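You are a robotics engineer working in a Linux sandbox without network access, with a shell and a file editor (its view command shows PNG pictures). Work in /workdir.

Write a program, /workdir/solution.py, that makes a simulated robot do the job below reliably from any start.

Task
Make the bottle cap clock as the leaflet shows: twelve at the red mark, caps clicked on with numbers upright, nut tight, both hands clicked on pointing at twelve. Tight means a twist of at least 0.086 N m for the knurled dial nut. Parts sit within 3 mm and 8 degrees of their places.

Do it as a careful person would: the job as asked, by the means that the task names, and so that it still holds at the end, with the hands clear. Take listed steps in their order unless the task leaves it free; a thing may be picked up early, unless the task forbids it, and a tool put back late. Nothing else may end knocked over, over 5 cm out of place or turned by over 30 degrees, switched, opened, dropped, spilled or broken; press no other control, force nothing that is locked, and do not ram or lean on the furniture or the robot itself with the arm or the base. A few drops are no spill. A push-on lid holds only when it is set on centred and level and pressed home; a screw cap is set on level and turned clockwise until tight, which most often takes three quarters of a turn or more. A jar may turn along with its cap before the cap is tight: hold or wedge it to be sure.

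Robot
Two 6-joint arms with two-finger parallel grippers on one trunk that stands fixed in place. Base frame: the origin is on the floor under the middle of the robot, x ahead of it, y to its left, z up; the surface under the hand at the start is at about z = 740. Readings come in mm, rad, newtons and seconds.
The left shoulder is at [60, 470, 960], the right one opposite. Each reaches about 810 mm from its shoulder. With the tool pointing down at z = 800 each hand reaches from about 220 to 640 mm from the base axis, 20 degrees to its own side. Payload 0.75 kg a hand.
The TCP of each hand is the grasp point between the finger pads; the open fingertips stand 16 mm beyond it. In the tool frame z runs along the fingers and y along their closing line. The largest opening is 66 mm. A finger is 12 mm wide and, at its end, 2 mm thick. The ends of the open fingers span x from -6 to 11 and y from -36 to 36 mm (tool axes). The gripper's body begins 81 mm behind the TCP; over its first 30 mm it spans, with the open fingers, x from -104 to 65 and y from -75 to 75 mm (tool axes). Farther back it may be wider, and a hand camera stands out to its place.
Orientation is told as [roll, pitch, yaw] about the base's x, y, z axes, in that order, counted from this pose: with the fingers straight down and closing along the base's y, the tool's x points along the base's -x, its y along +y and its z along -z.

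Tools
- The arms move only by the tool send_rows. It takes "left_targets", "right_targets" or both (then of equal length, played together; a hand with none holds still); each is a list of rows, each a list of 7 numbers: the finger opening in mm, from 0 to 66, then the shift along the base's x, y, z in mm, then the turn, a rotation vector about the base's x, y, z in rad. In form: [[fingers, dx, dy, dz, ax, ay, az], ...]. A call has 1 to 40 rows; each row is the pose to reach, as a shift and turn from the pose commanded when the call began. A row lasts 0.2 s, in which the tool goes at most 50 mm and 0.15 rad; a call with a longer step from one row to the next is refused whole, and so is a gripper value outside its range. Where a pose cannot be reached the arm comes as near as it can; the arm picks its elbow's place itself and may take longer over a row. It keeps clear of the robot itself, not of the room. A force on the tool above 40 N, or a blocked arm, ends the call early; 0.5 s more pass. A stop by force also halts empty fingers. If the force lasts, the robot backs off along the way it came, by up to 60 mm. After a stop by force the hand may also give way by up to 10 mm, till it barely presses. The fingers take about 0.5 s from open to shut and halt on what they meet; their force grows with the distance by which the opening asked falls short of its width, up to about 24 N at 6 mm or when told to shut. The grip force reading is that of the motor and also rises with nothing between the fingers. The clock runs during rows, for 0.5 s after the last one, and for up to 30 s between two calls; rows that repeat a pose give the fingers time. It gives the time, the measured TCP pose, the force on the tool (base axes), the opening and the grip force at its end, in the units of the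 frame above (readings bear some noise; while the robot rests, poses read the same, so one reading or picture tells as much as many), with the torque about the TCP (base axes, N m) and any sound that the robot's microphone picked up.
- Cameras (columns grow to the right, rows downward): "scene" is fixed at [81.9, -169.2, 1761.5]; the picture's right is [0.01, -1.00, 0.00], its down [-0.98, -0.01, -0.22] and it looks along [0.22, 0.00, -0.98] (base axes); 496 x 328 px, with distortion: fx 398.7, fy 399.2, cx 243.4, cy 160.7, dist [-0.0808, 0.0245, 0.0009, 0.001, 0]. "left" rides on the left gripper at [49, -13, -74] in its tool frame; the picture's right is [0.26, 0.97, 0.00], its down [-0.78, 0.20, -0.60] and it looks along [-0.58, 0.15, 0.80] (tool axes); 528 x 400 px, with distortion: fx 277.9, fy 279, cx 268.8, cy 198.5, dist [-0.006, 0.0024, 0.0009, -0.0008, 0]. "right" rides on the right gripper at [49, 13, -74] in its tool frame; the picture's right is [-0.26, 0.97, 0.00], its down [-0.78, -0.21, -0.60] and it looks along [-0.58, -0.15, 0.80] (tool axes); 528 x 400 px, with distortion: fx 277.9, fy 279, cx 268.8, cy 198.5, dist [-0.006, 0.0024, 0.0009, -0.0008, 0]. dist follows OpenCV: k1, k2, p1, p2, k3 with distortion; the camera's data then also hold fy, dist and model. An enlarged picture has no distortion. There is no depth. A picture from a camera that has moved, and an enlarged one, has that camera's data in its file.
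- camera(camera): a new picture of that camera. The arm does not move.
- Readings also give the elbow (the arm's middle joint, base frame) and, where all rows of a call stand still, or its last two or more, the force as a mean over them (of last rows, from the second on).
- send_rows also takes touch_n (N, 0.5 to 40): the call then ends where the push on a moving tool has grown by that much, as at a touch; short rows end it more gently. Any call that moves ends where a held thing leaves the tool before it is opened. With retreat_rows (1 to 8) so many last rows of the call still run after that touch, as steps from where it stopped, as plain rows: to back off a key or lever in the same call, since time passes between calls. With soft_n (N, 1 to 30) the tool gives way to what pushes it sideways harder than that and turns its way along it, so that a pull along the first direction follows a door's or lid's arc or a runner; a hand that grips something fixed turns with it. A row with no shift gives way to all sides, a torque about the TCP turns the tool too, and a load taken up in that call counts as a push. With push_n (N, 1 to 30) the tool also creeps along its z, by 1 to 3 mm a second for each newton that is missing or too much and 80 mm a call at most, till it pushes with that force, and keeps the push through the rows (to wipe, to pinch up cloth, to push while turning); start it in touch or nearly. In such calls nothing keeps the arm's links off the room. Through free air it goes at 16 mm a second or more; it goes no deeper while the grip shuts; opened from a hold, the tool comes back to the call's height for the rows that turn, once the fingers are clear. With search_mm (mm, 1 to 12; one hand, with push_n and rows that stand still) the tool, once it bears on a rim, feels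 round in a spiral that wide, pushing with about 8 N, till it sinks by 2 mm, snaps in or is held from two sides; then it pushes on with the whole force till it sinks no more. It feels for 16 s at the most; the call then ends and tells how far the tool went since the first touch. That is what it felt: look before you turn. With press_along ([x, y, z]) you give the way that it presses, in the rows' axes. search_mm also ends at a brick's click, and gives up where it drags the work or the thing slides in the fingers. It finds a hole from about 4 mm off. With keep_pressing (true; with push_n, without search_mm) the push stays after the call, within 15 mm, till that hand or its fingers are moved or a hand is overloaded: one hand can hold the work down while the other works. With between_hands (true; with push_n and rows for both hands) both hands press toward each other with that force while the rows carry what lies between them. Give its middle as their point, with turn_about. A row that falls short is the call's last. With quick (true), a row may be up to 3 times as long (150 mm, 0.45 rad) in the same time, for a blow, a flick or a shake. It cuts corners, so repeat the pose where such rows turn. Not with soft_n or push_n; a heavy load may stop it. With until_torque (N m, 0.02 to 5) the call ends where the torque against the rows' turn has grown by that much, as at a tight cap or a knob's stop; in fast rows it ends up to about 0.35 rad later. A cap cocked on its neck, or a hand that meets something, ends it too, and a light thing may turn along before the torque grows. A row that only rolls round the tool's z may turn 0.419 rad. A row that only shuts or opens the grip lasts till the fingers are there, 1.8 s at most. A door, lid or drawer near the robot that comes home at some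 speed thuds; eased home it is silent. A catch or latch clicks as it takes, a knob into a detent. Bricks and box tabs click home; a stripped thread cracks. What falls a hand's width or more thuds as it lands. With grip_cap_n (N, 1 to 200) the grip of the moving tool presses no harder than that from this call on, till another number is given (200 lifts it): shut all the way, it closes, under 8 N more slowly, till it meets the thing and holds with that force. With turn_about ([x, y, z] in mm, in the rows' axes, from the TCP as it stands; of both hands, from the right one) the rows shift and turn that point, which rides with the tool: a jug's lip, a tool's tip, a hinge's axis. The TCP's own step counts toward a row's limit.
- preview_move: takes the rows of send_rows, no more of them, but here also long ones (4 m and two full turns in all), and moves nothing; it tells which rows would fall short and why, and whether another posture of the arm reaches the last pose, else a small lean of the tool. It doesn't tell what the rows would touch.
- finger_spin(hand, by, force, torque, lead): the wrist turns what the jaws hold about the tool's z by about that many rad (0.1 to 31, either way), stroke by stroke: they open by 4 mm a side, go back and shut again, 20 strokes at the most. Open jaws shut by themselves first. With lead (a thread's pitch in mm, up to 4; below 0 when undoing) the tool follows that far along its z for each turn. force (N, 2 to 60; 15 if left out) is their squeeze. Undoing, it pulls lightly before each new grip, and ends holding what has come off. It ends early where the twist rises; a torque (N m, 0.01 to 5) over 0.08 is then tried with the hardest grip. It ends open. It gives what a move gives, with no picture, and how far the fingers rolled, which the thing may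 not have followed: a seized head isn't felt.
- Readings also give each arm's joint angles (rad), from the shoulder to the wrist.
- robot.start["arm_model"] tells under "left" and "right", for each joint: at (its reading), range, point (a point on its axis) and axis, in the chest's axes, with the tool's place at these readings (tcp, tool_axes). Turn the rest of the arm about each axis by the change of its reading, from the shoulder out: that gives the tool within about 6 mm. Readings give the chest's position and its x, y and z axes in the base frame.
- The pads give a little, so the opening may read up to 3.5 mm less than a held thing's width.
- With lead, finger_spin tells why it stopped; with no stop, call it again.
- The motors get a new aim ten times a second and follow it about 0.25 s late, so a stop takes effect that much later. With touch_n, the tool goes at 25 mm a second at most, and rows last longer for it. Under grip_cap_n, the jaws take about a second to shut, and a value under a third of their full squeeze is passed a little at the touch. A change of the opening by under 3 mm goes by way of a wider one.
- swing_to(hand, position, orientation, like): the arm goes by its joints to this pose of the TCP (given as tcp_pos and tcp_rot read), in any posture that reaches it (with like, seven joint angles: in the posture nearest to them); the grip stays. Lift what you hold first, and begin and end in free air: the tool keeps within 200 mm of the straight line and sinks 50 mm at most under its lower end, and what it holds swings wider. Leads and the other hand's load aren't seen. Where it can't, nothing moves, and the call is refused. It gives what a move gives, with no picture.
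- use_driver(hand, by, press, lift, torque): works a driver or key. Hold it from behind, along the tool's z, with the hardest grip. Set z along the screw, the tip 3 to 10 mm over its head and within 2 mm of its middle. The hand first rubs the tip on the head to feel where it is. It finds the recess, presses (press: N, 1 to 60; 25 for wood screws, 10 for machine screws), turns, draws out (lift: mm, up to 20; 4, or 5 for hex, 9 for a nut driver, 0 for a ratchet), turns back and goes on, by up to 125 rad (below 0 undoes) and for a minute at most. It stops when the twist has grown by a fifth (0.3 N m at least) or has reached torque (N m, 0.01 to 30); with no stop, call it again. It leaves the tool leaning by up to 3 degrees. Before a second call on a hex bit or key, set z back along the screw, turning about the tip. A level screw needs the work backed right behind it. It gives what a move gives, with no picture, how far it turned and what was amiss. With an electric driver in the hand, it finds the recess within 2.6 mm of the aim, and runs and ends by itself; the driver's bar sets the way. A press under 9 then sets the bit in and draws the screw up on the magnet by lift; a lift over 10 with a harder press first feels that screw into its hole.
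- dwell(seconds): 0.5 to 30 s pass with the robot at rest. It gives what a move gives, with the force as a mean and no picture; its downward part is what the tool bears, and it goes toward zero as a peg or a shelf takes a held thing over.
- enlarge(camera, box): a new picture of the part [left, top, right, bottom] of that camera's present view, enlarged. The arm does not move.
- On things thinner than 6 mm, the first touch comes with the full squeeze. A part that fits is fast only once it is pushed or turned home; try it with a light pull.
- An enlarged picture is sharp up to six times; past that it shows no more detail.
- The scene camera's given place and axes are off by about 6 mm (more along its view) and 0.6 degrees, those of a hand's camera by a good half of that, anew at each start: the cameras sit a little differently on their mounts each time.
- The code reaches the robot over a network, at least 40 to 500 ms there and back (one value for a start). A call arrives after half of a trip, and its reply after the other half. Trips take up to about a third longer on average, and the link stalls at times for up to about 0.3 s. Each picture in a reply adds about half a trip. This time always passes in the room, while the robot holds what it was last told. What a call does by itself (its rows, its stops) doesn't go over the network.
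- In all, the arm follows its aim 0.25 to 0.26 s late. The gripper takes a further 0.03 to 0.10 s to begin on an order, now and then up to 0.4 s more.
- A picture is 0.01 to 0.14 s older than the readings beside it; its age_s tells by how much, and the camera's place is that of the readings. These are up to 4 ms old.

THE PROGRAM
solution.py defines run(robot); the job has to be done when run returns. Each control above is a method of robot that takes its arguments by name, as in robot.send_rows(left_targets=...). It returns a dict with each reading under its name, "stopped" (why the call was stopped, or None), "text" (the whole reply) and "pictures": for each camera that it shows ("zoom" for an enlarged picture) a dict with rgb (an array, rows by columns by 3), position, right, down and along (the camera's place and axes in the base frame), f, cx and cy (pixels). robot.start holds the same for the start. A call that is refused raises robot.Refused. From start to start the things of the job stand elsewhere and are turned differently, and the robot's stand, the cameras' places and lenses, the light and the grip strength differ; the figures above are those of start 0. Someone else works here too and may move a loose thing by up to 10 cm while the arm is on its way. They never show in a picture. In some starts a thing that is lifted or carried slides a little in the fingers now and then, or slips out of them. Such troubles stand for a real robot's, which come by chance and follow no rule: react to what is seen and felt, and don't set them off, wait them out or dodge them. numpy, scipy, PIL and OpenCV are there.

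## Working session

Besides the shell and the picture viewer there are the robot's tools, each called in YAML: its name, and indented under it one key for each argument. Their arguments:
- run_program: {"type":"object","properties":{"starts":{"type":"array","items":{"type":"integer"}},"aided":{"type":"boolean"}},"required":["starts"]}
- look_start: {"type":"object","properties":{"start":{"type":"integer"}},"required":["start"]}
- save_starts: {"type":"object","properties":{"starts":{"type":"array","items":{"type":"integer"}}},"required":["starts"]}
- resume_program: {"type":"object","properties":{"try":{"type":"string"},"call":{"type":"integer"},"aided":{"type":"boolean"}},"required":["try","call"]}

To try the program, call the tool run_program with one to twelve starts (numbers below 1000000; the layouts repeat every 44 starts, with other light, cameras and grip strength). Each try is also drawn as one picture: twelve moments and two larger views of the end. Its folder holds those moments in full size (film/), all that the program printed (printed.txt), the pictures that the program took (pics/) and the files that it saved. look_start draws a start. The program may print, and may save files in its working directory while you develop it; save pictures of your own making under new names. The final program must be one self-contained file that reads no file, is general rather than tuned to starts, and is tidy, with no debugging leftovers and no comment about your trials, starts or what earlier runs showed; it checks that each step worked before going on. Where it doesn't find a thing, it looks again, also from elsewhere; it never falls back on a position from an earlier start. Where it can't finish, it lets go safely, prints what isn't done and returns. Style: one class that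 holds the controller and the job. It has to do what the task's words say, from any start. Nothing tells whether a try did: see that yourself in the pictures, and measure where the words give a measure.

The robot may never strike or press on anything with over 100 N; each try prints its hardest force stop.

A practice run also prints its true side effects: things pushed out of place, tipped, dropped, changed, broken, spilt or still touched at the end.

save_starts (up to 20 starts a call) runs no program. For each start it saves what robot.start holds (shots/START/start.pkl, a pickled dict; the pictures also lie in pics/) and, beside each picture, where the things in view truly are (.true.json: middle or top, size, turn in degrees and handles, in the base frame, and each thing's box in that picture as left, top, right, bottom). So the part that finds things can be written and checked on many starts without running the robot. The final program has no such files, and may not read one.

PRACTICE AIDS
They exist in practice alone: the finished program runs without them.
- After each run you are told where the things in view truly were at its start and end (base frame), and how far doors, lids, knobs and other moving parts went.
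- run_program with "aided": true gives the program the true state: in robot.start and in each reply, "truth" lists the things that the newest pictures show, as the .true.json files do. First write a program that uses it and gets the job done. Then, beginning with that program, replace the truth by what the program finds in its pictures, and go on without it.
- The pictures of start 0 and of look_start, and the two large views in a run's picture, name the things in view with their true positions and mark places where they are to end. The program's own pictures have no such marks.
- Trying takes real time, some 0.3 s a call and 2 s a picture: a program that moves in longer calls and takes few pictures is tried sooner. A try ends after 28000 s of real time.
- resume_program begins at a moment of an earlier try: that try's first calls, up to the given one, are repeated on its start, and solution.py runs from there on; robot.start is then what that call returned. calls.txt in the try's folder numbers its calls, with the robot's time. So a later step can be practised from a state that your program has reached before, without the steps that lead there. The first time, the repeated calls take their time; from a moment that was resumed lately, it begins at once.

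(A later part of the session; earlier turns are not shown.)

```bash
cd /workdir && cat src/50_ctl.py
```

```text
# ------------------------------------------------------- controller and job

FIRST_LOOK = (440, -50, 775)                             # where the dial's face is looked for first
STIFFNESS = np.array([240, 240, 240, 70, 80, 40]) * 1e3  # N mm per rad
SAG = np.array([0, 9, 12, 70, 42, 0]) * 1e-3             # rad per unit of weight_on_joints
DEAD_BAND = np.array([5, 10, 6, 3.5, 3, 4.5]) * 1e-3     # friction, as an angle of the command
ROW_SHIFT, ROW_TURN = 45.0, 0.14
CLEAR = 40                                               # height over the face for moving about
VIEW_POINT = np.array([-14.0, 0, 105])                   # well in sight, in the tool's frame

EASY_REACH, UPRIGHT_REACH = 645, 570                     # from a shoulder, leaning a little or not at all
DIAL_LEEWAY = 85                                         # how far the dial may be drawn from its place
STAND_GAP = 125                                          # from its middle to what its feet must not meet
MAT, POST_TOP = -26, -12.5                               # the mat and a waiting part's top, from the face
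MEETING = (400, 0, 960)                                  # where one hand passes a cap to the other
PRESS_OPENING = 9                                        # fingertips this far apart clear the pin
NUT_POINT = np.array([3, 0, TOUCH_Z])                    # the nut's axis between the fingertips
STROKE = 2.6                                             # the wrist rolls this far to either side
TIGHT, NUT_TWIST = 0.086, 0.125                          # N m: what is asked for, and what is aimed at
NUT_RISE = 0.24                                          # N m more for each rad past its seat
LEANS = (0, 0.15, -0.15, 0.3, -0.3, 0.4, 0.5, 0.6, 0.7, 0.8)
PLAYS = (9, 4.5)                                         # the fingers open so much wider than a part
TIME_LIMIT = 4500                                        # s, after which no further step is begun
LIKENESS = {"cap": 0.6, "washer": 0.58, "nut": 0.58, "hand": 0.45}  # a match worth a closer look

# The estimate holds 18 errors an arm (joint zeros, sag under weight, camera mount) and the dial.
ARM_ERRORS = np.array([0.035] * 6 + [0.001, 0.01, 0.02, 0.02, 0.02, 0.001] + [4] * 3 + [0.006] * 3)
DIAL, DIAL_PLACE = slice(36, 40), [36, 37, 39]


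class Setback(Exception):
    """A step did not work out; it may be tried again after a new look."""


class ClockBuilder:
    def __init__(self, robot):
        self.robot = robot
        start = robot.start
        self.arms = [make_arm(name, start["arm_model"][name], np.array(start["chest position"]))
                     for name in ("left", "right")]
        self.estimate = np.r_[np.zeros(36), FIRST_LOOK, 0]
        self.covariance = np.diag(np.r_[ARM_ERRORS, ARM_ERRORS, 100, 100, 3, 1] ** 2)
        self.parts = make_parts()
        self.pin = new_part("dial's pin", "pin", 1.7, 6, 5, 21.5 * UP, (0, 0, 0))
        self.in_work, self.surveys = self.parts[0], 0
        self.dial_known, self.drawn, self.nearest_x = False, np.zeros(2), None
        self.take_readings(start)
        for index, arm in enumerate(self.arms):
            arm.errors = slice(18 * index, 18 * index + 18)
            arm.lens = make_view(start["pictures"][arm.name])
            arm.command = forward(arm, arm.q)[0]
            arm.nominal_mount = invert(arm.command) @ arm.lens.pose
            arm.bias, arm.band = np.zeros(6), DEAD_BAND.copy()
            arm.opening, arm.in_step, arm.parked, arm.calibrated, arm.sights = 66.0, False, False, False, []
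            arm.part = arm.held = arm.taken_from = None

    # ---- readings and the arms' true poses

    def take_readings(self, reply):
        """Sharpens the noisy joint angles with the tool's pose, and listens for a part's click."""
        self.reply = reply
        for line in reply.get("text", "").splitlines():
            if line.startswith("heard") and ("snap" in line or "pop" in line):
                self.in_work.clicked = line.rfind("snap") > line.rfind("pop")
        for arm in self.arms:
            q = np.array(reply[f"{arm.name}_joint angles"])[TURNING_JOINTS] * arm.signs
            tool = forward(arm, q)[0]
            rotation = Rotation.from_euler("xyz", reply[f"{arm.name}_tcp_rot"]).as_matrix() @ TOOL_DOWN
            weights = np.array([10] * 3 + [1500] * 3)
            error = np.r_[reply[f"{arm.name}_tcp_pos"] - tool[:3, 3], turn_vector(rotation @ tool[:3, :3].T)]
            slope = jacobian(arm, q) * weights[:, None]
            arm.q = q + np.linalg.solve(slope.T @ slope + 1e6 * np.eye(6), slope.T @ (error * weights))
            arm.width = reply[f"{arm.name}_gripper_width"]
        return reply

    def joint_errors(self, arm, q, estimate=None):
        errors = (self.estimate if estimate is None else estimate)[arm.errors]
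        return errors[:6] + errors[6:12] * weight_on_joints(arm, q)

    def tool(self, arm, q=None, estimate=None):
        """Where the tool truly is at these joint readings."""
        q = arm.q if q is None else q
        return forward(arm, q + self.joint_errors(arm, q, estimate))[0]

    def mount(self, arm, estimate=None):
        """The camera's pose in the tool's frame."""
        return arm.nominal_mount @ nudge((self.estimate if estimate is None else estimate)[arm.errors][12:])

    def dial(self, estimate=None):
        x, y, z, yaw = (self.estimate if estimate is None else estimate)[DIAL]
        return pose([x, y, z], about_z(yaw))

    def joints_for(self, arm, tool):
        """The joint readings at which the tool truly has this pose, or None."""
        q = backward(arm, tool)
        return None if q is None else q - self.joint_errors(arm, q)

    def strain(self, arm, tool):
        """How near a pose is to the arm's limits: 0 is at ease, from 1 on it is not to be used."""
        q = self.joints_for(arm, tool)
        if q is None:
            return np.inf
        return max(0, (q[1] - 0.95) / 0.17, (0.9 - q[2]) / 0.35, (q[2] - 2.3) / 0.3, (0.55 - q[4]) / 0.3,
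                   (q[4] - 1.8) / 0.3, (abs(q[3]) - 0.8) / 0.6, (abs(q[5]) - 2.2) / 0.6)

    def learn(self, misfit, noise):
        """Corrects the estimate so that `misfit`, a function of it, comes to zero."""
        x = self.estimate
        for _ in range(3):
            error, slope = slopes(misfit, x, 1e-5)
            gain = self.covariance @ slope.T @ np.linalg.inv(slope @ self.covariance @ slope.T + noise)
            x = self.estimate - gain @ (error + slope @ (self.estimate - x))
        self.estimate = x
        self.covariance = self.covariance - gain @ slope @ self.covariance

    # ---- moving

    def aim(self, arm, q):
        """The joint command that holds the arm at these readings against its weight."""
        return q + arm.bias + SAG * weight_on_joints(arm, q)

    def load(self, arm, force, point):
        """How far the joint commands must lie beyond a contact to press on it with a force."""
        return jacobian(arm, arm.q, point)[:3].T @ force / STIFFNESS

    def send(self, arm, commands, opening=None, **options):
        """Plays joint commands, one a row; steps that are too long are split."""
        if opening is not None:
            arm.opening = float(np.clip(opening, 0, 66))
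        poses, last = [], arm.command
        for q in commands:
            goal = forward(arm, np.clip(q, arm.limits[:, 0] + 0.005, arm.limits[:, 1] - 0.005))[0]
            step = np.r_[goal[:3, 3] - last[:3, 3], turn_vector(goal[:3, :3] @ last[:3, :3].T)]
            count = int(max(size(step[:3]) / ROW_SHIFT, size(step[3:]) / ROW_TURN)) + 1
            poses += [pose(last[:3, 3] + step[:3] * k / count, turn(step[3:] * k / count) @ last[:3, :3])
                      for k in range(1, count + 1)]
            last = goal
        for first in range(0, len(poses), 40):
            batch = poses[first:first + 40]
            rows = [[arm.opening, *(goal[:3, 3] - arm.command[:3, 3]).tolist(),
                     *turn_vector(goal[:3, :3] @ arm.command[:3, :3].T).tolist()] for goal in batch]
            reply = self.take_readings(self.robot.send_rows(**{f"{arm.name}_targets": rows}, **options))
            arm.command = batch[-1]
            if reply["stopped"] or "out of reach" in reply["text"]:
                self.lose_step(arm)
                raise Setback(reply["stopped"] or f"the {arm.name} arm fell short")
            if arm.part and not self.holds(arm):
                raise Setback(f"the {arm.part.name} is no longer between the fingers")

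    def holds(self, arm):
        return arm.part is not None and arm.width > width_at(arm.part, invert(arm.held)) / 2

    def lose_step(self, arm):
        """Notes that the robot has changed the arm's command by itself."""
        arm.command, arm.in_step = forward(arm, self.aim(arm, arm.q))[0], False

    def get_in_step(self, arm):
        """Gives the arm an absolute command, so that the shifts of later rows are exact. In free air."""
        arm.bias[:] = 0
        tool = forward(arm, self.aim(arm, arm.q))[0]
        like = np.zeros(7)
        like[TURNING_JOINTS] = arm.q * arm.signs
        angles = Rotation.from_matrix(tool[:3, :3] @ TOOL_DOWN).as_euler("xyz")
        with suppress(self.robot.Refused):
            self.take_readings(self.robot.swing_to(hand=arm.name, position=tool[:3, 3].tolist(),
                                                   orientation=angles.tolist(), like=like.tolist()))
            arm.command, arm.in_step = tool, True

    def path(self, arm, goals, speed):
        """Joint readings along straight lines through tool poses, one a row, easing in and out."""
        path = [arm.q]
        for goal in goals:
            first, last = path[-1], self.joints_for(arm, goal)
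            if last is None:
                raise Setback(f"the {arm.name} arm cannot reach {goal[:3, 3].round()}")
            start = self.tool(arm, first)[:3, 3]
            count = int(max(size(goal[:3, 3] - start) / (0.2 * speed), np.abs(last - first).max() / 0.1)) + 2
            for share in np.arange(1, count + 1) / count:
                share -= 0.5 * np.sin(2 * np.pi * share) / (2 * np.pi)
                q = first + (last - first) * share
                on_line = self.joints_for(arm, pose(start + (goal[:3, 3] - start) * share, self.tool(arm, q)[:3, :3]))
                path.append(q if on_line is None or np.abs(on_line - q).max() > 0.5 else on_line)
        return np.array(path[1:])

    def follow(self, arm, path, opening=None, free=True):
        """Follows joint readings, leading each joint by its friction; in free air it learns from the miss."""
        start = arm.q
        steps = np.diff(np.vstack([start, path]), axis=0)
        lead = np.clip(steps * len(path) / 0.0015, -1, 1)
        commands = [self.aim(arm, q) + way * arm.band for q, way in zip(path, lead)]
        self.send(arm, commands + [commands[-1], self.aim(arm, path[-1])], opening)
        if free:
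            miss, travel = path[-1] - arm.q, np.abs(path[-1] - start)
            stuck = np.abs(arm.q - start) < 0.0007
            miss = np.clip(miss + stuck * lead[-1] * 0.0015, -0.012, 0.012) * (travel > 0.0012)
            arm.bias = np.clip(arm.bias + miss * np.where(travel > 0.03, 0.5, 0.3), -0.025, 0.025)
            arm.band = np.clip(arm.band + 0.15 * miss * lead[-1], 0.3 * DEAD_BAND, 2.2 * DEAD_BAND)

    def glide(self, arm, *goals, speed=150, opening=None, free=True):
        self.follow(arm, self.path(arm, goals, speed), opening, free)

    def lifted(self, tool):
        """A tool pose raised, if need be, so that the fingertips pass over the clock."""
        return raised(tool, max(0, self.dial()[2, 3] + CLEAR - apply(tool, TIP)[2]))

    def travel(self, arm, goal, opening=None):
        """Goes up, across and down to a tool pose, after the other arm has made room."""
        for other in self.arms:
            if other is not arm and not other.parked:
                self.park(other)
        self.rise(arm)
        arm.parked = False
        over = self.lifted(goal)
        self.glide(arm, *([over, goal] if over[2, 3] > goal[2, 3] + 1 else [goal]), opening=opening)

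    def rise(self, arm):
        tool = self.tool(arm)
        if self.lifted(tool)[2, 3] > tool[2, 3] + 4:
            self.glide(arm, self.lifted(tool), speed=80, free=False)
        if not arm.in_step:
            self.get_in_step(arm)

    def park(self, arm):
        self.rise(arm)
        self.glide(arm, tool_pose([340, 400 * arm.side, 920], 0, 0, TIP))
        arm.parked = True

    def settle(self, arm, goal, point, across, upward, axes=np.eye(3)):
        """Brings a point of the tool within `across` and `upward` of where a tool pose has it, as far as may be.

        The shoulder and elbow move in coarse jerks, so the wrist alone does the last millimetres.
        """
        into_axes = np.kron(np.eye(2), axes.T)
        for _ in range(12):
            twist = turn_vector(goal[:3, :3] @ self.tool(arm)[:3, :3].T)
            error = into_axes @ np.r_[-self.gap(arm, goal, point), twist]
            coarse = abs(error[2]) > upward or size(error[:2]) > 3 or size(error[3:5]) > 0.025
            if not coarse and size(error[:2]) < across and abs(error[5]) < 0.02:
                return
            weights = np.array([1, 1, 1 if coarse else 0.1, 60, 60, 60])
            moving = np.array([coarse] * 3 + [True] * 3)
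            for _ in range(2):
                slope = into_axes @ jacobian(arm, arm.q, point) * weights[:, None] * moving
                step = np.linalg.solve(slope.T @ slope + 400 * np.eye(6), slope.T @ (error * weights))
                moving &= np.abs(step) > [0.002, 0.001, 0.003, 0.0005, 0.0005, 0.008]
            self.follow(arm, np.array([arm.q + step * moving]))
        debug('  unsettled', self.gap(arm, goal, point))

    def gap(self, arm, goal, point):
        """How far a point of the tool is from where a tool pose has it."""
        return apply(self.tool(arm), point) - apply(goal, point)

    def set_fingers(self, arm, opening, down=0):
        """Opens or shuts the fingers, bearing down with a force meanwhile."""
        rows = 3 + int(abs(opening - arm.width) / 45)
        self.send(arm, [self.aim(arm, arm.q) + self.load(arm, -down * UP, TIP)] * rows, opening)

    # ---- looking

    def look(self, arm, points=None, margin=0):
        """A picture of the hand's camera, enlarged to some points and a margin if they are given."""
        if points is None:
            picture = self.robot.camera(camera=arm.name)["pictures"][arm.name]
        else:
            points = apply(invert(self.tool(arm) @ self.mount(arm)), points)
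            pixels, shape = project(arm.lens, points), arm.lens.shape
            span = np.ptp(pixels, axis=0) + 2 * margin * arm.lens.focal / max(points[:, 2].min(), 20)
            half = np.clip((span / shape).max(), 1 / 6, 1) * shape / 2
            middle = np.clip((pixels.min(0) + pixels.max(0)) / 2, half, shape - half)
            box = np.round(np.r_[middle - half, middle + half]).astype(int).tolist()
            picture = self.robot.enlarge(camera=arm.name, box=box)["pictures"]["zoom"]
        view = make_view(picture)
        q = backward(arm, view.pose @ invert(arm.nominal_mount))
        if q is not None and np.abs(q - arm.q).max() < 0.05:
            arm.q = q
        view.q = arm.q
        hide_fingers(view, self.mount(arm), arm.width)
        return view

    def camera(self, arm, view, estimate=None):
        """Where the hand's camera truly was for a picture."""
        return self.tool(arm, view.q, estimate) @ self.mount(arm, estimate)

    def learn_from_fingers(self, arm):
        """Finds where the camera sits on the hand from its own fingertips. Over the bright dial."""
        view = self.look(arm, apply(self.tool(arm), [TIP]), arm.width / 2 + 6)
        view.hidden *= 0
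        edge = finger_edge(arm.width)
        fit = fit_outline(view, invert(self.mount(arm)), lambda eye: [edge], [3, 3, 3, 1e-3, 1e-3, 1e-3],
                          (30, 16, 8, 4, 2, 2), TIP)
        if fit.share < 0.6:
            return False
        seen = apply(fit.frame, TIP)
        self.learn(lambda estimate: apply(self.mount(arm, estimate), seen) - TIP, np.eye(3) * 0.25 ** 2)
        return True

    def dial_misfit(self, arm, view, frame, estimate=None):
        """How far the dial of the estimate lies from a frame fitted in a picture, near the fingertips."""
        pivot = apply(invert(frame) @ invert(self.mount(arm)), TIP)
        gap = invert(frame) @ invert(self.camera(arm, view, estimate)) @ self.dial(estimate)
        return np.r_[apply(gap, pivot) - pivot, turn_vector(gap[:3, :3])]

    def see_dial(self, arm):
        """Fits the dial in a new picture and learns from it. Gives its pose as seen from here, or None."""
        view = self.look(arm)
        if arm.part:
            hide(view, apply(invert(self.mount(arm)) @ arm.held, 1.1 * hull_of(arm.part)))
        bare = [part.hour for part in self.parts if part.hour and not part.done]
        expected = invert(self.camera(arm, view)) @ self.dial()
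        pivot = apply(invert(self.dial()) @ self.tool(arm), TIP)
        spread, least = ([4, 4, 0.5, 0.004, 0.004, 0.03], 30) if arm.calibrated else ([5, 5, 5, 0.03, 0.03, 0.03], 100)
        fit = self.dial_known and fit_outline(view, expected, dial_outline(bare), spread, (10, 8, 6, 4, 3, 2, 2), pivot)
        if not (fit and is_dial(fit, least)):
            if fit: debug('dial?', fit.counts, view=view, arm=arm, fit=fit)
            under = invert(self.camera(arm, view)) @ pose([*apply(self.tool(arm), VIEW_POINT)[:2], self.dial()[2, 3]])
            tilts = [(0, 0)] if arm.calibrated else product((0, 0.06, -0.06, 0.12, -0.12), (0, 0.08, -0.08))
            fit = seek_dial(view, [nudge([0, 0, 0, *tilt, 0]) @ under for tilt in tilts], bare)
            if fit is None or fit.hits < least:
                debug('no dial', view=view, arm=arm)
                return None

        def misfit(estimate):
            return self.dial_misfit(arm, view, fit.frame, estimate)

        if arm.calibrated:
            self.covariance[DIAL_PLACE, DIAL_PLACE] += 0.7 ** 2, 0.7 ** 2, 0.004 ** 2
        noise = np.diag(np.array([0.4] * 3 + [0.002] * 3) ** 2) * max(1, 250 / fit.hits)
        error, slope = slopes(misfit, self.estimate, 1e-5)
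        surprise = error @ np.linalg.solve(slope @ self.covariance @ slope.T + noise, error)
        if surprise > 25 or self.covariance[DIAL, DIAL][0, 0] > 50 ** 2:
            debug('dial moved', (self.camera(arm, view) @ fit.frame)[:3, 3] - self.dial()[:3, 3], np.degrees(yaw_of(self.camera(arm, view) @ fit.frame)), fit.counts)
            self.shift_dial(self.camera(arm, view) @ fit.frame)
        self.learn(misfit, noise)
        self.dial_known = True
        if not arm.calibrated:
            arm.sights.append((view, fit.frame))
        return self.camera(arm, view) @ fit.frame

    def shift_dial(self, where):
        """Takes a new pose of the dial into the estimate, together with the loose parts that lie on it."""
        before = self.dial()
        riding = [part for part in self.parts if part.pose is not None and self.is_on_dial(part.pose)]
        self.estimate[DIAL_PLACE] = *where[:2, 3], yaw_of(where)
        self.covariance[DIAL_PLACE, DIAL_PLACE] += 100 ** 2, 100 ** 2, 1
        for part in riding:
            part.pose = self.dial() @ invert(before) @ part.pose

    def is_on_dial(self, where):
        offset = where[:3, 3] - self.dial()[:3, 3]
        return size(offset[:2]) < DIAL_RADIUS and offset[2] > -5
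```

```bash
cd /workdir && sed -n 1,340p src/60_job.py
```

```text
    # ---- finding the dial and the parts

    def go_to_view(self, place, turn_by=0, arms=None):
        """Takes the arm that is most at ease to where it overlooks a place. None if neither can."""
        views = []
        for arm in arms or self.arms:
            away = place - arm.shoulder
            for lean in (-0.3, -0.1, 0.1, 0.3):
                goal = tool_pose(place, np.arctan2(away[1], away[0]) + turn_by * (lean < 0.2), lean, VIEW_POINT)
                views.append((self.strain(arm, goal), lean + size(away) / 1000, goal, arm))
        strain, _, goal, arm = min(views, key=lambda view: view[0] + view[1])
        if strain > 1:
            return None
        self.travel(arm, goal, opening=None if arm.part else 66)
        return arm

    def find_dial(self, arms=None):
        """Overlooks the dial where it was, or else seeks it all over the table. Gives the arm that has seen it."""
        last = self.dial()[:3, 3]
        spots = [np.array([x, y, last[2]]) for x in (330, 440, 540) for y in (-300, -170, -50, 70, 200)]
        for spot in [last] + sorted(spots, key=lambda spot: size(spot - last)):
            for turn_by in (0, 1):
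                arm = self.go_to_view(spot, turn_by, arms)
                if arm and self.see_dial(arm) is not None:
                    return arm
        raise Setback("the dial is nowhere to be seen")

    def calibrate(self, arm):
        """Learns an arm's errors from pictures of the dial in many postures."""
        before = self.estimate.copy(), self.covariance.copy()
        for least in (6, 5, 4, 3):
            self.estimate, self.covariance = before[0].copy(), before[1].copy()
            arm.sights, fingers_seen, self.dial_known = [], 0, False
            self.find_dial([arm])
            away = (self.dial()[:3, 3] - arm.shoulder) * [1, 1, 0]
            heading = np.arctan2(away[1], away[0])
            for turn_by, lean, back, height in ((0, 0, 30, 90), (-1.3, 0, 20, 80), (1.3, 0, 20, 80), (0, 0.5, 50, 70),
                                                (0.6, 0.5, 40, 60), (-0.6, 0.5, 40, 60), (2.2 * arm.side, 0, 40, 70),
                                                (0, -0.2, 70, 70), (0, 0.2, 0, 60), (0, 0, 30, 45)):
                goals = [tool_pose(self.dial()[:3, 3] - away / size(away) * (back + more) + UP * height,
                                   heading + turn_by, lean, TIP) for more in range(0, 180, 20)]
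                goal = next((goal for goal in goals if self.strain(arm, goal) < 1), None)
                if goal is not None:
                    self.travel(arm, goal, opening=40)
                    if turn_by == 0 and lean == 0 or not fingers_seen:
                        fingers_seen += self.learn_from_fingers(arm)
                    self.see_dial(arm)
            misfits = [size(self.dial_misfit(arm, *sight)[:3]) for sight in arm.sights]
            debug('calibrated', arm.name, fingers_seen, np.round(misfits, 1), self.estimate[DIAL])
            if fingers_seen and len(misfits) >= least and sorted(misfits)[-2] < 2:
                arm.calibrated, arm.sights = True, []
                return
        raise Setback(f"the {arm.name} arm's pictures of the dial do not agree")

    def survey(self, parts, near=None):
        """Looks over the table, nearest to a place first, until it has seen these parts. Each time from another side."""
        middle, turns = self.dial()[:3, 3], np.roll([0, 1.2, -1.2], -self.surveys)
        self.surveys += 1
        views = [(middle + [x, y, POST_TOP], turns[0]) for xs in ((-5, -75), (60, -130))
                 for y in (240, -230, -310, 320, 130, -130, 0) for x in xs]
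        if near is not None:
            views.sort(key=lambda view: size(view[0][:2] - near[:2]))
            views[:0] = [(np.array([*near[:2], middle[2]]), angle) for angle in turns]
        for spot, angle in views:
            if arm := self.go_to_view(spot, angle):
                self.identify(arm, spot)
                debug('survey', arm.name, spot, [part.name for part in parts if part.pose is None])
            if all(part.pose is not None for part in parts):
                return

    def identify(self, arm, spot):
        """Enlarges whatever looks like a missing part in the hand's picture, and notes the parts it finds."""
        view = self.look(arm)
        debug(None, view=view, arm=arm)
        camera, dial = self.camera(arm, view), self.dial()[:3, 3]
        missing = [part for part in self.parts if not part.done and part.pose is None]
        for (kind, colour), one in {(part.kind, part.colour): part for part in missing}.items():
            alike = [part for part in self.parts if not part.done and (part.kind, part.colour) == (kind, colour)]
            least = LIKENESS[kind] - 0.12 * (one.lost_at is not None)
            for on_dial in (False, True):
                level = pose([*spot[:2], dial[2] + (one.height if on_dial else POST_TOP)])
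                for frame in spot_part(view, one, invert(camera) @ level, 170, 8, least):
                    guess = camera @ frame
                    past_rim = size(guess[:2, 3] - dial[:2]) - DIAL_RADIUS
                    if (past_rim < 5 if on_dial else past_rim > -15) and any(
                            part.pose is None for part in alike) and not self.is_taken(guess, colour):
                        self.read_part(arm, alike, guess)

    def is_taken(self, guess, colour):
        """Whether a part of this colour is known to lie at a place."""
        places = [self.place_of(part) for part in self.parts if part.colour == colour and (part.hour or not part.done)]
        return any(size(place[:2, 3] - guess[:2, 3]) < 12 for place in places if place is not None)

    def place_of(self, part):
        return self.dial() @ part.seat if part.done else part.pose

    def read_part(self, arm, alike, guess):
        """Tells from an enlarged picture which of some like parts lies at a place, if any.

        One that went missing may lie aslant or overturned.
        """
        part = alike[0]
        view = self.look(arm, apply(guess, hull_of(part)), 14 if part.kind == "hand" else 7)
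        camera = self.camera(arm, view)
        frame, reach, turned, ways = invert(camera) @ guess, 6, np.pi, [np.eye(4)]
        lost = [part for part in alike if part.pose is None and part.lost_at is not None]
        if part.kind == "hand":
            middle = hull_of(part)[:, 0].max() - 20
            reach, turned, ways = 16, 0.15, [np.eye(4), pose([middle, 0, 0], about_z(np.pi))]
            ways += [way @ FLIP for way in ways if lost]
        rounds = [(alike, ways), (lost, [way @ tilt for way in ways for tilt in TILTS])]
        if part.hour:
            rounds.append((lost, [way @ tilt @ FLIP for way in ways for tilt in [np.eye(4)] + TILTS]))
        for parts, ways in rounds:
            spreads = [(3, 5, 0.1 if part.hour or part.lost_at is not None else 0.005) for part in parts]
            fits = [(fit, part) for part, spread in zip(parts, spreads) for way in ways
                    if (fit := seek_part(view, part, frame @ way, reach, turned, spread))
                    and MAT - 10 < (camera @ fit.frame)[2, 3] - self.dial()[2, 3] < 35]
            if fits:
                fit, part = max(fits, key=lambda entry: entry[0].share)
                self.note(part, camera @ fit.frame, camera[:3, 3])
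                debug('found', part.name, part.pose[:3, 3], lean_of(part.pose), view=view, arm=arm, part=part, fit=fit, expected=guess)
                return
        debug(None, view=view, arm=arm, part=part, expected=guess)

    def note(self, part, seen, eye=None):
        """Notes where a part lies. Off its stand it is taken to rest on the dial or the mat if it nearly does.

        `eye` is the camera's place if it was seen from afar, which leaves its distance unsure.
        """
        side = upper_side(seen)
        top = seen @ side
        if lean_of(top) < 0.1:
            top = pose(top[:3, 3], about_z(yaw_of(top)))
        if part.lost_at is not None:
            floor, things = self.floor_under(part, top), self.obstacles(part)
            room = top[2, 3] - part.height * top[2, 2] - part.radius * size(top[2, :2]) - floor
            ray = UP if eye is None else (eye - top[:3, 3]) / (eye - top[:3, 3])[2]
            resting = pose(-room * ray) @ top
            gaps = gaps_between(cylinders_of(part, resting, part.radius), things[things[:, 3] > floor + 1])
            if -10 < room < (10 if eye is not None and gaps.min(initial=0) > -2 else 3):
                top = resting
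        part.pose = top @ side
        if part.stand is None and part.lost_at is None:
            part.stand = part.pose

    def lose(self, part, near):
        part.pose, part.lost_at, part.fell = None, near, True

    def floor_under(self, part, where):
        """The height of the surface under a place, of those that are wider than a part."""
        things = self.obstacles(part)
        under = ((np.linalg.norm(things[:, :2] - where[:2, 3], axis=1) < things[:, 2])
                 & (things[:, 2] > part.radius + 2) & (things[:, 3] < where[2, 3] + 5))
        return things[under, 3].max(initial=self.dial()[2, 3] + MAT)

    def see_part(self, arm, part, expected, reach, turned, spread):
        """A part's pose from an enlarged picture of where it is expected, or None.

        The two sides of a clock hand look nearly alike; one that has fallen may show the other.
        """
        view = self.look(arm, apply(expected, hull_of(part)), reach + 2)
        camera = self.camera(arm, view)
        frame = invert(camera) @ expected
        fit = fit_part(view, part, frame, spread)
        if fit is None or fit.share < 0.75:
            other = seek_part(view, part, frame, reach + 3, turned, (spread[0], 2 * spread[1], min(4 * spread[2], 0.2)))
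            fit = other if fit is None or other and other.share > fit.share + 0.05 else fit
        if part.kind == "hand" and part.fell and expected is part.pose:
            other = seek_part(view, part, frame @ FLIP, reach + 3, turned, (2, 2, 0.1))
            debug('  sides', fit and fit.share, other and other.share)
            fit = other if fit is None or other and other.share > fit.share + 0.04 else fit
        debug(None, view=view, arm=arm, part=part, fit=fit, expected=expected)
        return fit and camera @ fit.frame

    # ---- choosing grips

    def obstacles(self, but):
        """What stands on the table, as upright cylinders: x, y, radius and top."""
        x, y, z = self.dial()[:3, 3]
        mat = z + MAT if but.pose is None else min(z + MAT, but.pose[2, 3] - but.height)
        things = [(x, y, 1000, mat), (x, y, DIAL_RADIUS, z), (x, y, 4, z + 9), (x, y, 1.7, z + 21.5)]
        for part in self.parts:
            if part.hour and part is not but:
                things.append((*apply(self.dial(), peg_place(part.hour))[:2], PEG_RADIUS, z + PEG_HEIGHT))
            if part is not but and self.place_of(part) is not None:
                things.extend(cylinders_of(part, self.place_of(part), part.radius))
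            if part.stand is not None:
                things.extend(stand_of(part))
        return np.array(things)

    def crowding(self, arm, tool, opening, things):
        """How hard a tool pose is: under 1 if the arm reaches it and nothing is in the way."""
        strain = max(self.strain(arm, tool), self.strain(arm, raised(tool, 25)))
        if strain >= 1:
            return strain
        points = apply(tool, gripper_points(opening, self.mount(arm)))
        things = things[things[:, 3] > points[:, 2].min() + 1.5]
        gaps = np.maximum(np.linalg.norm(points[:, None, :2] - things[:, :2], axis=2) - things[:, 2],
                          points[:, 2:] - things[:, 3])
        return max(strain, (5 - gaps.min(initial=5)) / 4)

    def grip_depth(self, part):
        """How far down the fingertips take a part as it lies, and whether they then touch what it lies on."""
        top = part.pose @ upper_side(part.pose)
        room = max(top[2, 3] - self.floor_under(part, top) - 8 * lean_of(top), part.height)
        depth = 4.5 if is_overturned(part.pose) else part.depth
        return min(depth, room), room < min(depth, part.height) + 1

    def fit_fingers(self, arm, part, grip, things):
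        """The crowding and the opening of the fingers round a part as it lies. Less play counts as harder."""
        for play in PLAYS:
            opening = width_at(part, grip) + play
            crowding = self.crowding(arm, part.pose @ grip, opening, things)
            if crowding < 1:
                return crowding + (play < PLAYS[0]), opening
        return np.inf, opening

    def grips(self, part, most_lean, anywhere):
        """The ways to take a part as it lies, each with a cost. Only with `anywhere` also by a clock hand's blade."""
        side, depth = upper_side(part.pose), self.grip_depth(part)[0]
        ways = [(0, 0, heading) for heading in np.arange(24) * np.pi / 12]
        if part.kind == "hand":
            ways = [(2 * abs(skew), 0, end + skew) for end in (0, np.pi) for skew in np.arange(-3, 4) * 0.15]
            ways += [(0.5 + 0.01 * abs(along - 25), along, end)
                     for end in (0, np.pi) for along in part.widths if along and anywhere]
        depths = [depth] + [depth - 1.7] * int(depth > 4.2 and lean_of(part.pose @ side) > 0.05)
        return [(cost + 1.5 * abs(lean) + 0.4 * (depth - deep), heading,
                 side @ pose([along, 0, 0]) @ grip_for(deep, heading, lean))
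                for lean in LEANS if lean <= most_lean for cost, along, heading in ways for deep in depths]

    def plan(self, part, targets, most_lean=0.6, anywhere=False):
        """The easiest arm, grip and target for carrying a part. None if there is none.

        `targets` are pairs of a cost and a pose, the cheapest first.
        """
        things, yaw, best = self.obstacles(part), yaw_of(part.pose @ upper_side(part.pose)), (np.inf, None)
        for (base, heading, grip), arm in product(self.grips(part, most_lean, anywhere), self.arms):
            base += 0.05 * abs(wrap(yaw + heading + 0.5 * arm.side))
            if base + targets[0][0] >= best[0]:
                continue
            at_pick, opening = self.fit_fingers(arm, part, grip, things)
            for cost, target in targets:
                if base + cost + at_pick >= best[0]:
                    break
                there = self.crowding(arm, raised(target @ grip, part.heights[-1]), width_at(part, grip) + PLAYS[0], things)
                if there < 1 and base + cost + max(at_pick, there) < best[0]:
                    best = base + cost + max(at_pick, there), (arm, grip, target)
        return best[1]

    def plan_press(self, part):
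        """The easiest arm and tool pose for pressing on a part's top. None if there is none."""
        things, presses = self.obstacles(part), []
        for lean, arm, heading in product(LEANS[:-1], self.arms, np.arange(24) * np.pi / 12):
            goal = part.pose @ grip_for(0, heading, lean)
            crowding = self.crowding(arm, goal, PRESS_OPENING, things)
            if crowding < 1:
                roll = wrap(yaw_of(part.pose) + heading + 0.5 * arm.side)
                presses.append((crowding + 1.5 * abs(lean) + 0.05 * abs(roll), (arm, goal)))
        return min(presses, key=lambda press: press[0], default=(0, None))[1]

    def lay_cost(self, where):
        """How unhandy a pose on the dial is: turned from twelve, or far from one of the arms."""
        far = max(size(where[:2, 3] - arm.shoulder[:2]) for arm in self.arms)
        return 3 * abs(wrap(yaw_of(where) - yaw_of(self.dial()))) + far / 30

    def has_room(self, part, where, things):
        """Whether a pose lies flat on the dial's face, with room for the fingers round the part's middle."""
        dial, body = self.dial(), cylinders_of(part, where, part.radius)
        gaps = gaps_between(body, things[things[:, 3] > dial[2, 3] + 1]).min(1)
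        return (abs(body[0, 3] - dial[2, 3] - part.height) < 2 and size(body[0, :2] - dial[:2, 3]) < PEG_RING
                and gaps[0] > 13 and gaps.min() > 3)

    def room_on_dial(self, part):
        """Poses in which a part can lie on the dial's face, each with its cost, the cheapest first."""
        things = self.obstacles(part)
        rings = (0.48, 0.36, 0.6) if part.kind == "hand" else (0.48,)
        angles = (0, 0.4, -0.4, 0.8, -0.8, 1.3, -1.3, 2, -2, 2.6, -2.6, np.pi)
        places = [self.dial() @ pose(peg_place(hour) * ring + part.height * UP, about_z(angle))
                  for ring, hour, angle in product(rings, range(2, 11), angles)]
        return sorted(((self.lay_cost(place), place) for place in places if self.has_room(part, place, things)),
                      key=lambda entry: entry[0])

    def free_place(self, arm, part, grip):
        """Where an arm can lay a part on the dial's face, with a grip from the side that is to be up. Or None."""
        things, opening = self.obstacles(part), width_at(part, grip) + PLAYS[0]
        return next((room for _, room in self.room_on_dial(part)
                     if self.crowding(arm, raised(room @ grip, 4), opening, things) < 0.8), None)

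    def plan_meeting(self, part, giver, first, taker):
        """The pose in which one hand holds a part out with a first grip, and the other's grip. Or None.

        The other takes it crosswise, or at the far end of a blade, and has to be able to lay it down.
        """
        def unease(arm, tool):
            q = self.joints_for(arm, tool)
            return np.inf if q is None else max(abs(q[3]) / 2.9, abs(q[5]) / 2.7, 0.4 / max(q[4], 0.01), q[4] / 2.1,
                                                q[1] / 1.15)

        along = max(part.widths, key=lambda along: abs(along - apply(first, TIP)[0]))
        heading = np.arctan2(first[1, 1], first[0, 1]) if along == 0 else 0
        meetings = []
        for lean, side in product((0.35, 0.55), (0, np.pi)):
            grip = pose([along, 0, 0]) @ grip_for(8.4, heading + side, lean)
            if self.free_place(taker, part, grip) is not None:
                places = [pose(MEETING, turn([-taker.side * tilt, 0, 0]) @ about_z(roll))
                          for tilt, roll in product((1.1, 1.3, 1.5), np.arange(12) * np.pi / 6)]
                meetings += [(max(unease(giver, place @ first), unease(taker, place @ grip), 0.55 + 0.6 * lean),
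                              place, grip) for place in places]
        worst, place, grip = min(meetings, key=lambda meeting: meeting[0], default=(np.inf, None, None))
        debug('  meeting', worst)
        return (place, grip) if worst < 1 else None

    # ---- handling a part

    def approach(self, arm, part, grip, opening):
        """Brings the fingers round a part that lies at its pose, looking at it on the way."""
        self.travel(arm, drawn_back(part.pose, grip, 22), opening=max(width_at(part, grip) + 21, 40))
        for height, reach in ((22, 8), (0, 2)):
            tilted = lean_of(part.pose @ upper_side(part.pose)) > 0.05
            seen = self.see_part(arm, part, part.pose, reach, 0.3, (2, 3 if height else 1, 0.1 if tilted else 0.02))
            if seen is None and height:
                self.lose(part, part.pose[:3, 3])
                raise Setback(f"the {part.name} is not where it was")
            if seen is not None:
                debug('  seen', height, seen[:3, 3] - part.pose[:3, 3], lean_of(seen))
                tilt = lean_of(invert(part.pose) @ seen)
                self.note(part, seen)
                if tilt > 0.2:
                    raise Setback(f"the {part.name} has tipped")
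            self.close_in(arm, part.pose, grip, opening if height else None, 1.2 if self.grip_depth(part)[1] else -0.2)
        debug('  at grip', self.gap(arm, part.pose @ grip, TIP))

    def close_in(self, arm, where, grip, opening, short):
        """Brings the tool to just short of a grip: from afar if an opening is given, else the last little way."""
        goal, axes = drawn_back(where, grip, short), where[:3, :3]
        if opening:
            self.glide(arm, drawn_back(where, grip, 10), opening=opening)
            self.settle(arm, drawn_back(where, grip, 10), TIP, 1.5, 2, axes)
            self.glide(arm, goal, speed=30)
```

```bash
cd /workdir && sed -n 341,700p src/60_job.py
```

```text
        self.settle(arm, goal, TIP, *((1.5, 1.5) if opening else (0.7, 0.7)), axes)

    def grasp(self, arm, part, where, down=0):
        """Shuts the fingers on a part that has a pose between them."""
        held = invert(self.tool(arm)) @ where
        self.set_fingers(arm, 0, down)
        debug('  width', arm.width)
        if not (-2.2 if part.hour else -3.6) < arm.width - width_at(part, invert(held)) < 1.5:
            raise Setback(f"the fingers did not close well on the {part.name}")
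        arm.part, arm.held = part, held

    def pick(self, arm, part, grip):
        """Takes a part from where it lies. If it lies flat, the fingertips go right down to the surface."""
        things = self.obstacles(part)
        opening = self.fit_fingers(arm, part, grip, things)[1] + 0.5
        roomy = self.crowding(arm, part.pose @ grip, opening + 15, things) < 1
        self.approach(arm, part, grip, opening + 7 * roomy)
        flat = self.grip_depth(part)[1]
        for _ in range(4 * flat):
            before = self.tool(arm)
            self.bear_down(arm, part.pose @ grip, TIP, 4)
            if self.gap(arm, before, TIP)[2] > -0.5:
                break
        if flat: debug('  touch', self.gap(arm, part.pose @ grip, TIP))
        try:
            self.grasp(arm, part, part.pose, 4 * flat)
        except Setback:
            if flat and is_round(part) and arm.width < part.height:
                self.tip_over(arm, part)
            raise
        arm.taken_from, part.pose, part.presses = part.pose, None, 0

    def tip_over(self, arm, part):
        """Lays a disc flat again that the fingers may have set on its edge."""
        self.set_fingers(arm, part.height + 6)
        over = raised(self.tool(arm), part.radius + 1)
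        self.glide(arm, over, over @ pose([0, 10, 0]), speed=25, free=False)

    def see_held(self, arm):
        """Measures anew how the part lies between the fingers. False if it cannot be made out."""
        part, before = arm.part, arm.held
        spread = (1.5, 1, 0.05) if part.hour else (1.5, 0.3, 0.02)
        seen = self.see_part(arm, part, self.tool(arm) @ before, 3, 0.4, spread)
        if seen is not None:
            arm.held = invert(self.tool(arm)) @ seen
        debug('  held', arm.width, seen is not None, (invert(before) @ arm.held)[:3, 3], turn_vector((invert(before) @ arm.held)[:3, :3]) * 57.3)
        return seen is not None

    def line_up(self, arm, target):
        """Brings the held part just over a pose in the dial's frame. Gives the tool's pose for setting it there."""
        part = arm.part
        for _ in range(4):
            goal, seen = self.dial() @ target @ invert(arm.held), False
            if self.crowding(arm, raised(goal, part.heights[-1]), 2 * part.radius + 7, self.obstacles(part)) > 1.3:
                raise Setback(f"the {part.name} cannot be brought to its place with this grip")
            self.travel(arm, raised(goal, part.heights[0] + 9))
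            for across, upward in ((1.5, 1.5), (0.6 if part.hour else 0.3, 1.2)):
                dial = self.see_dial(arm)
                if dial is None or size(self.gap(arm, dial @ target @ invert(arm.held), TIP)[:2]) > 10:
                    self.find_dial([arm])
                    break
                debug('  dial', dial[:3, 3] - self.dial()[:3, 3])
                seen |= self.see_held(arm)
                goal, point = dial @ target @ invert(arm.held), apply(arm.held, -UP * part.height)
                debug('  strain', self.strain(arm, goal), self.joints_for(arm, goal))
                if self.strain(arm, goal) > 1.35:
                    raise Setback(f"the {part.name} has shifted in the fingers")
                self.settle(arm, raised(goal, part.heights[0] + 2.5), point, across, upward)
            else:
                debug('  hover', self.gap(arm, goal, point))
                if not seen:
                    raise Setback(f"the {part.name} lies askew between the fingers")
                return goal, point
        raise Setback("the dial cannot be made out from close by")

    def sink(self, arm, goal, point, enough, feel=False):
        """Lowers the tool lightly until it is `enough` over a pose or meets something. Gives the height left.

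        With `feel` it seeks a way on where it is held up.
        """
        height, misses = self.gap(arm, goal, point)[2], 0
        while height > enough and misses <= (3 if feel else 1):
            if misses and feel:
                self.bear_down(arm, goal, point, 2, 0.6 * misses)
            self.glide(arm, raised(goal, max(self.gap(arm, goal, point)[2] - 4, -1.5)), speed=15, free=False)
            before, height = height, self.gap(arm, goal, point)[2]
            misses = misses + 1 if height > before - 0.7 else 0
            debug('   down', self.gap(arm, goal, point))
        return height

    def bear_down(self, arm, goal, point, force, radius=0):
        """Bears down lightly while the wrist alone brings a point of the tool over its goal, or rubs it round there."""
        angles = np.arange(21 if radius else 4) * np.pi / 4
        radii = radius * np.minimum(1, np.minimum(angles, angles[-1] - angles) / 2)
        shifts = np.c_[radii * np.cos(angles), radii * np.sin(angles)] - self.gap(arm, goal, point)[:2]
        steps = np.zeros((len(angles), 6))
        steps[:, 3:5] = np.linalg.solve(jacobian(arm, arm.q, point)[:2, 3:5], shifts.T).T
        lead = np.clip(np.diff(steps, axis=0, prepend=0) / 0.001, -1, 1) + [0, 1, 0, 0, 0, 0]
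        self.send(arm, self.aim(arm, arm.q) + self.load(arm, -force * UP, point) + steps + lead * arm.band)
        debug('   felt', radius, self.gap(arm, goal, point))

    def push(self, arm, part, goal, point, forces):
        """Presses down over a tool pose with ever more force, until the part is heard to click."""
        for force in forces:
            if part.clicked:
                return
            q = self.joints_for(arm, raised(goal, self.gap(arm, goal, point)[2]))
            self.send(arm, [self.aim(arm, arm.q if q is None else q) + self.load(arm, -UP * force, point)] * 3)
            debug('   push', force, self.gap(arm, goal, point))

    def let_go(self, arm):
        """Opens the fingers without pulling at what they hold, and draws them up."""
        part, arm.part = arm.part, None
        part.pose, part.lost_at = self.tool(arm) @ arm.held, apply(self.tool(arm), TIP)
        self.set_fingers(arm, width_at(part, invert(arm.held)) + 8, 2.5)
        self.glide(arm, raised(self.tool(arm), 24), speed=60, free=False)

    def set_down(self, arm, where):
        """Lays the held part on whatever is at a pose."""
        part = arm.part
        self.travel(arm, raised(where @ invert(arm.held), 12))
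        self.see_held(arm)
        goal, point = where @ invert(arm.held), apply(arm.held, -UP * part.height / 2)
        self.settle(arm, raised(goal, 6), point, 1, 1.5)
        self.sink(arm, goal, point, 0.5)
        self.let_go(arm)
        self.note(part, pose([*part.pose[:2, 3], where[2, 3]], part.pose[:3, :3]))

    def lay_aside(self, arm):
        """Lays the held part back where it came from, but a cap or what has fallen rather on the dial's face."""
        part, place = arm.part, arm.taken_from
        if part.hour or part.fell:
            with suppress(Setback):
                self.find_dial([arm])
                side = FLIP if arm.held[2, 2] > 0 else np.eye(4)
                room = self.free_place(arm, part, side @ invert(arm.held))
                place = place if room is None else room @ side
        if self.holds(arm):
            self.set_down(arm, place)

    def put_on(self, arm, target):
        """Sets the held part onto its peg or the shaft. A clock hand is pushed home before it is let go."""
        part = arm.part
        for _ in range(3):
            goal, point = self.line_up(arm, target)
            part.clicked = False
            if self.sink(arm, goal, point, part.heights[-1], feel=not part.hour) < part.heights[1]:
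                break
        else:
            raise Setback(f"the {part.name} does not go on")
        if part.kind == "hand":
            self.push(arm, part, goal, point, (5, 9, 13))
        self.let_go(arm)

    def press_home(self, part):
        """Presses on a part's top with the fingertips. Gives the arm."""
        plan = self.plan_press(part)
        if plan is None:
            self.bring_dial([part], urgent=True)
            raise Setback(f"no finger reaches the {part.name}")
        arm, goal = plan
        point = apply(invert(goal), part.pose[:3, 3])
        self.travel(arm, raised(goal, 14), opening=PRESS_OPENING)
        self.settle(arm, raised(goal, 9 if part.name == "hour hand" else 4), point, 0.7, 1.5)
        self.sink(arm, goal, point, 0.5)
        self.push(arm, part, goal, point, (8, 14, 20, 26))
        part.presses += 1
        self.glide(arm, raised(goal, 24), speed=60, free=False)
        self.set_fingers(arm, 44)
        return arm

    def misplacement(self, arm, part):
        """Sees where a part lies, and gives its pose relative to its seat. None if it is not near there."""
        height = part.pose[2, 3] - (self.dial() @ part.seat)[2, 3] if part.kind == "nut" else 0
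        for turn_by in (0.5, -0.5, None):
            dial = self.see_dial(arm)
            if dial is not None:
                seen = self.see_part(arm, part, raised(dial @ part.seat, height), 4, 0.4, (2, 2, 0.04))
                if seen is not None:
                    error = invert(dial @ part.seat) @ seen
                    part.pose = self.dial() @ part.seat @ error
                    debug('  result', error[:3, 3], turn_vector(error[:3, :3]) * 57.3, part.clicked)
                    return error
            if turn_by is not None:
                arm = self.go_to_view((self.dial() @ part.seat)[:3, 3] - 25 * UP, turn_by) or arm
        self.dial_known = False
        self.lose(part, (self.dial() @ part.seat)[:3, 3])
        return None

    def turn_over(self, part):
        """One hand takes an overturned part and holds it out to the other, which lays it down the right way up."""
        plan = self.plan(part, [(0, raised(part.pose, 30))], anywhere=True)
        meeting = None
        if plan is not None:
            giver, first, _ = plan
            taker = next(arm for arm in self.arms if arm is not giver)
            meeting = self.plan_meeting(part, giver, first, taker)
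        if meeting is None:
            self.bring_dial([part], urgent=True)
            raise Setback(f"the hands cannot turn the {part.name} over")
        where, grip = meeting
        debug('turn over', part.name, giver.name)
        self.pick(giver, part, first)
        self.rise(giver)
        self.see_held(giver)
        self.glide(giver, raised(self.tool(giver), 70), where @ invert(giver.held))
        self.settle(giver, where @ invert(giver.held), TIP, 3, 3)
        taker.parked, where = False, self.tool(giver) @ giver.held
        self.glide(taker, drawn_back(where, grip, 110), opening=56)
        for back, reach, spread in ((50, 20, (3, 6, 0.06)), (22, 8, (2, 3, 0.04)), (0, 3, (2, 1, 0.02))):
            if back:
                self.glide(taker, drawn_back(where, grip, back), speed=80)
            else:
                self.close_in(taker, where, grip, width_at(part, grip) + (11 if part.hour else 18), 0)
            seen = self.see_part(taker, part, where, reach, np.pi if part.hour and back == 50 else 0.3, spread)
            debug('  off', seen is not None and (self.tool(giver) @ giver.held)[:3, 3] - seen[:3, 3])
            if seen is not None:
                grip = pose(rotation=about_z(-yaw_of(invert(where) @ seen) * (part.kind != "hand"))) @ grip
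                where = seen
        self.close_in(taker, where, grip, None, 0)
        self.grasp(taker, part, where)
        taker.taken_from, giver.part = giver.taken_from @ FLIP, None
        self.back_off(giver)
        self.lay_aside(taker)

    def back_off(self, arm):
        """Opens an empty hand and draws it out from whatever is between its fingers."""
        self.set_fingers(arm, max(arm.width + 10, 30))
        if size(self.tool(arm)[:3, 3] - MEETING) < 75:
            self.glide(arm, self.tool(arm) @ pose(-70 * UP), speed=60)
        self.rise(arm)

    def twist_on(self, arm, idle, step):
        """Turns the gripped nut through one stroke of the wrist. Gives the twist that it has taken.

        `idle` collects the torque readings of a nut that runs freely.
        """
        start, width = arm.q, arm.width
        middle = apply(forward(arm, start)[0], NUT_POINT)
        command = self.aim(arm, start) + self.load(arm, -6 * UP, NUT_POINT)
        q, twist, most = start, 0, 0
        while q[5] < STROKE - 0.01 and twist < NUT_TWIST:
            angle = min(STROKE - q[5], step if twist < 0.06 else max(0.06, (NUT_TWIST + 0.01 - twist) / NUT_RISE))
            rows, count = [], int(angle / 0.13) + 1
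            for _ in range(count):
                last, q = q, q + [0, 0, 0, 0, 0, angle / count]
                drift = middle - apply(forward(arm, q)[0], NUT_POINT)
                q[3:5] += np.linalg.solve(jacobian(arm, q, NUT_POINT)[:2, 3:5], drift[:2])
                rows.append(command + q - start + np.clip((q - last) / 0.001, -1, 1) * arm.band)
            torques = []
            while not torques or len(torques) < 4 and torques[0] - np.median(idle) > 0.05:
                self.send(arm, rows[-1:] if torques else rows + rows[-1:])
                torques.append(self.reply[f"{arm.name}_torque"][2])
            twist = np.mean(torques) - np.median(idle)
            most = max(most, twist if len(torques) > 1 else 0)
            idle.append(torques[0])
            debug('   twist', q[5], twist, arm.width, apply(forward(arm, arm.q)[0], NUT_POINT) - middle)
            if width - arm.width > 1.5 or size((apply(forward(arm, arm.q)[0], NUT_POINT) - middle)[:2]) > 2.5:
                break
        return most

    def tighten(self, nut):
        """Screws the nut down stroke by stroke, until it has taken the twist that makes it tight."""
        def grip(arm, roll):
            away = nut.pose[:3, 3] - arm.shoulder
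            goal = tool_pose(nut.pose[:3, 3] - UP * nut.depth, np.arctan2(away[1], away[0]) - roll, 0, NUT_POINT)
            return invert(nut.pose) @ goal

        def strain(arm):
            return self.strain(arm, nut.pose @ grip(arm, 0))

        nut.pose = pose(nut.pose[:3, 3])
        self.bring_dial([nut], UPRIGHT_REACH, urgent=min(map(strain, self.arms)) > 1)
        arm = min(self.arms, key=strain)
        if strain(arm) > 1.2:
            raise Setback("no hand can stand upright over the nut")
        self.approach(arm, nut, grip(arm, -STROKE), 29)
        idle, slips = [0.05], 0
        for stroke in range(24):
            height = nut.pose[2, 3] - (self.dial() @ nut.seat)[2, 3]
            if stroke > 9 and height > 4:
                nut.presses = 2
                raise Setback("the nut does not take the thread")
            self.set_fingers(arm, 0)
            if arm.width < 17:
                raise Setback("the fingers did not close well on the nut")
            twist = self.twist_on(arm, idle, 1.3 if height > 2.5 else 0.35)
            debug(' stroke', height, twist, np.median(idle))
            self.set_fingers(arm, 30, 2.5)
            slips += twist > TIGHT + 0.012
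            if height < 2.2 and (twist >= NUT_TWIST or slips >= 3):
                self.dial_known = False
                self.rise(arm)
                return
            self.follow(arm, np.linspace(arm.q, np.r_[arm.q[:5], -STROKE], 8)[1:], free=False)
            seen = self.see_part(arm, nut, raised(nut.pose, -0.5), 4, 0, (2, 1, 0.01))
            if seen is None:
                raise Setback("the nut is not to be seen between the fingers")
            self.drawn += seen[:2, 3] - nut.pose[:2, 3]
            self.estimate[DIAL_PLACE[:2]], nut.pose = seen[:2, 3], pose(seen[:3, 3])
            self.settle(arm, nut.pose @ grip(arm, -STROKE), NUT_POINT, 0.6, 0.9)
        raise Setback("the nut does not get tight")

    def move_dial(self, place):
        """Draws the dial by its pin to another place. False if no hand can."""
        pin = self.pin
        pin.pose = self.dial() @ pin.seat
        plan = self.plan(pin, [(0, pose([*place, pin.pose[2, 3]], pin.pose[:3, :3]))], 0.8)
        if plan is None:
            return False
        arm, grip, target = plan
        self.travel(arm, raised(pin.pose @ grip, 12), opening=24)
        dial = self.see_dial(arm)
        if dial is None or size(dial[:2, 3] - pin.pose[:2, 3]) > 15:
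            raise Setback("the dial is not where it was")
        goal = pose(dial[:3, 3] - pin.pose[:3, 3] + pin.seat[:3, 3]) @ pin.pose @ grip
        self.glide(arm, goal, speed=40)
        self.settle(arm, goal, TIP, 1, 1)
        self.set_fingers(arm, 0)
        start = self.tool(arm)
        if arm.width > 0.5:
            self.glide(arm, pose(target[:3, 3] - pin.pose[:3, 3]) @ start, speed=25, free=False)
        debug('  dragged', arm.width, self.tool(arm)[:3, 3] - start[:3, 3])
        self.drawn += self.gap(arm, start, TIP)[:2]
        self.shift_dial(pose(self.gap(arm, start, TIP)) @ self.dial())
        self.set_fingers(arm, 24)
        self.dial_known = False
        self.find_dial([arm])
        return True
```

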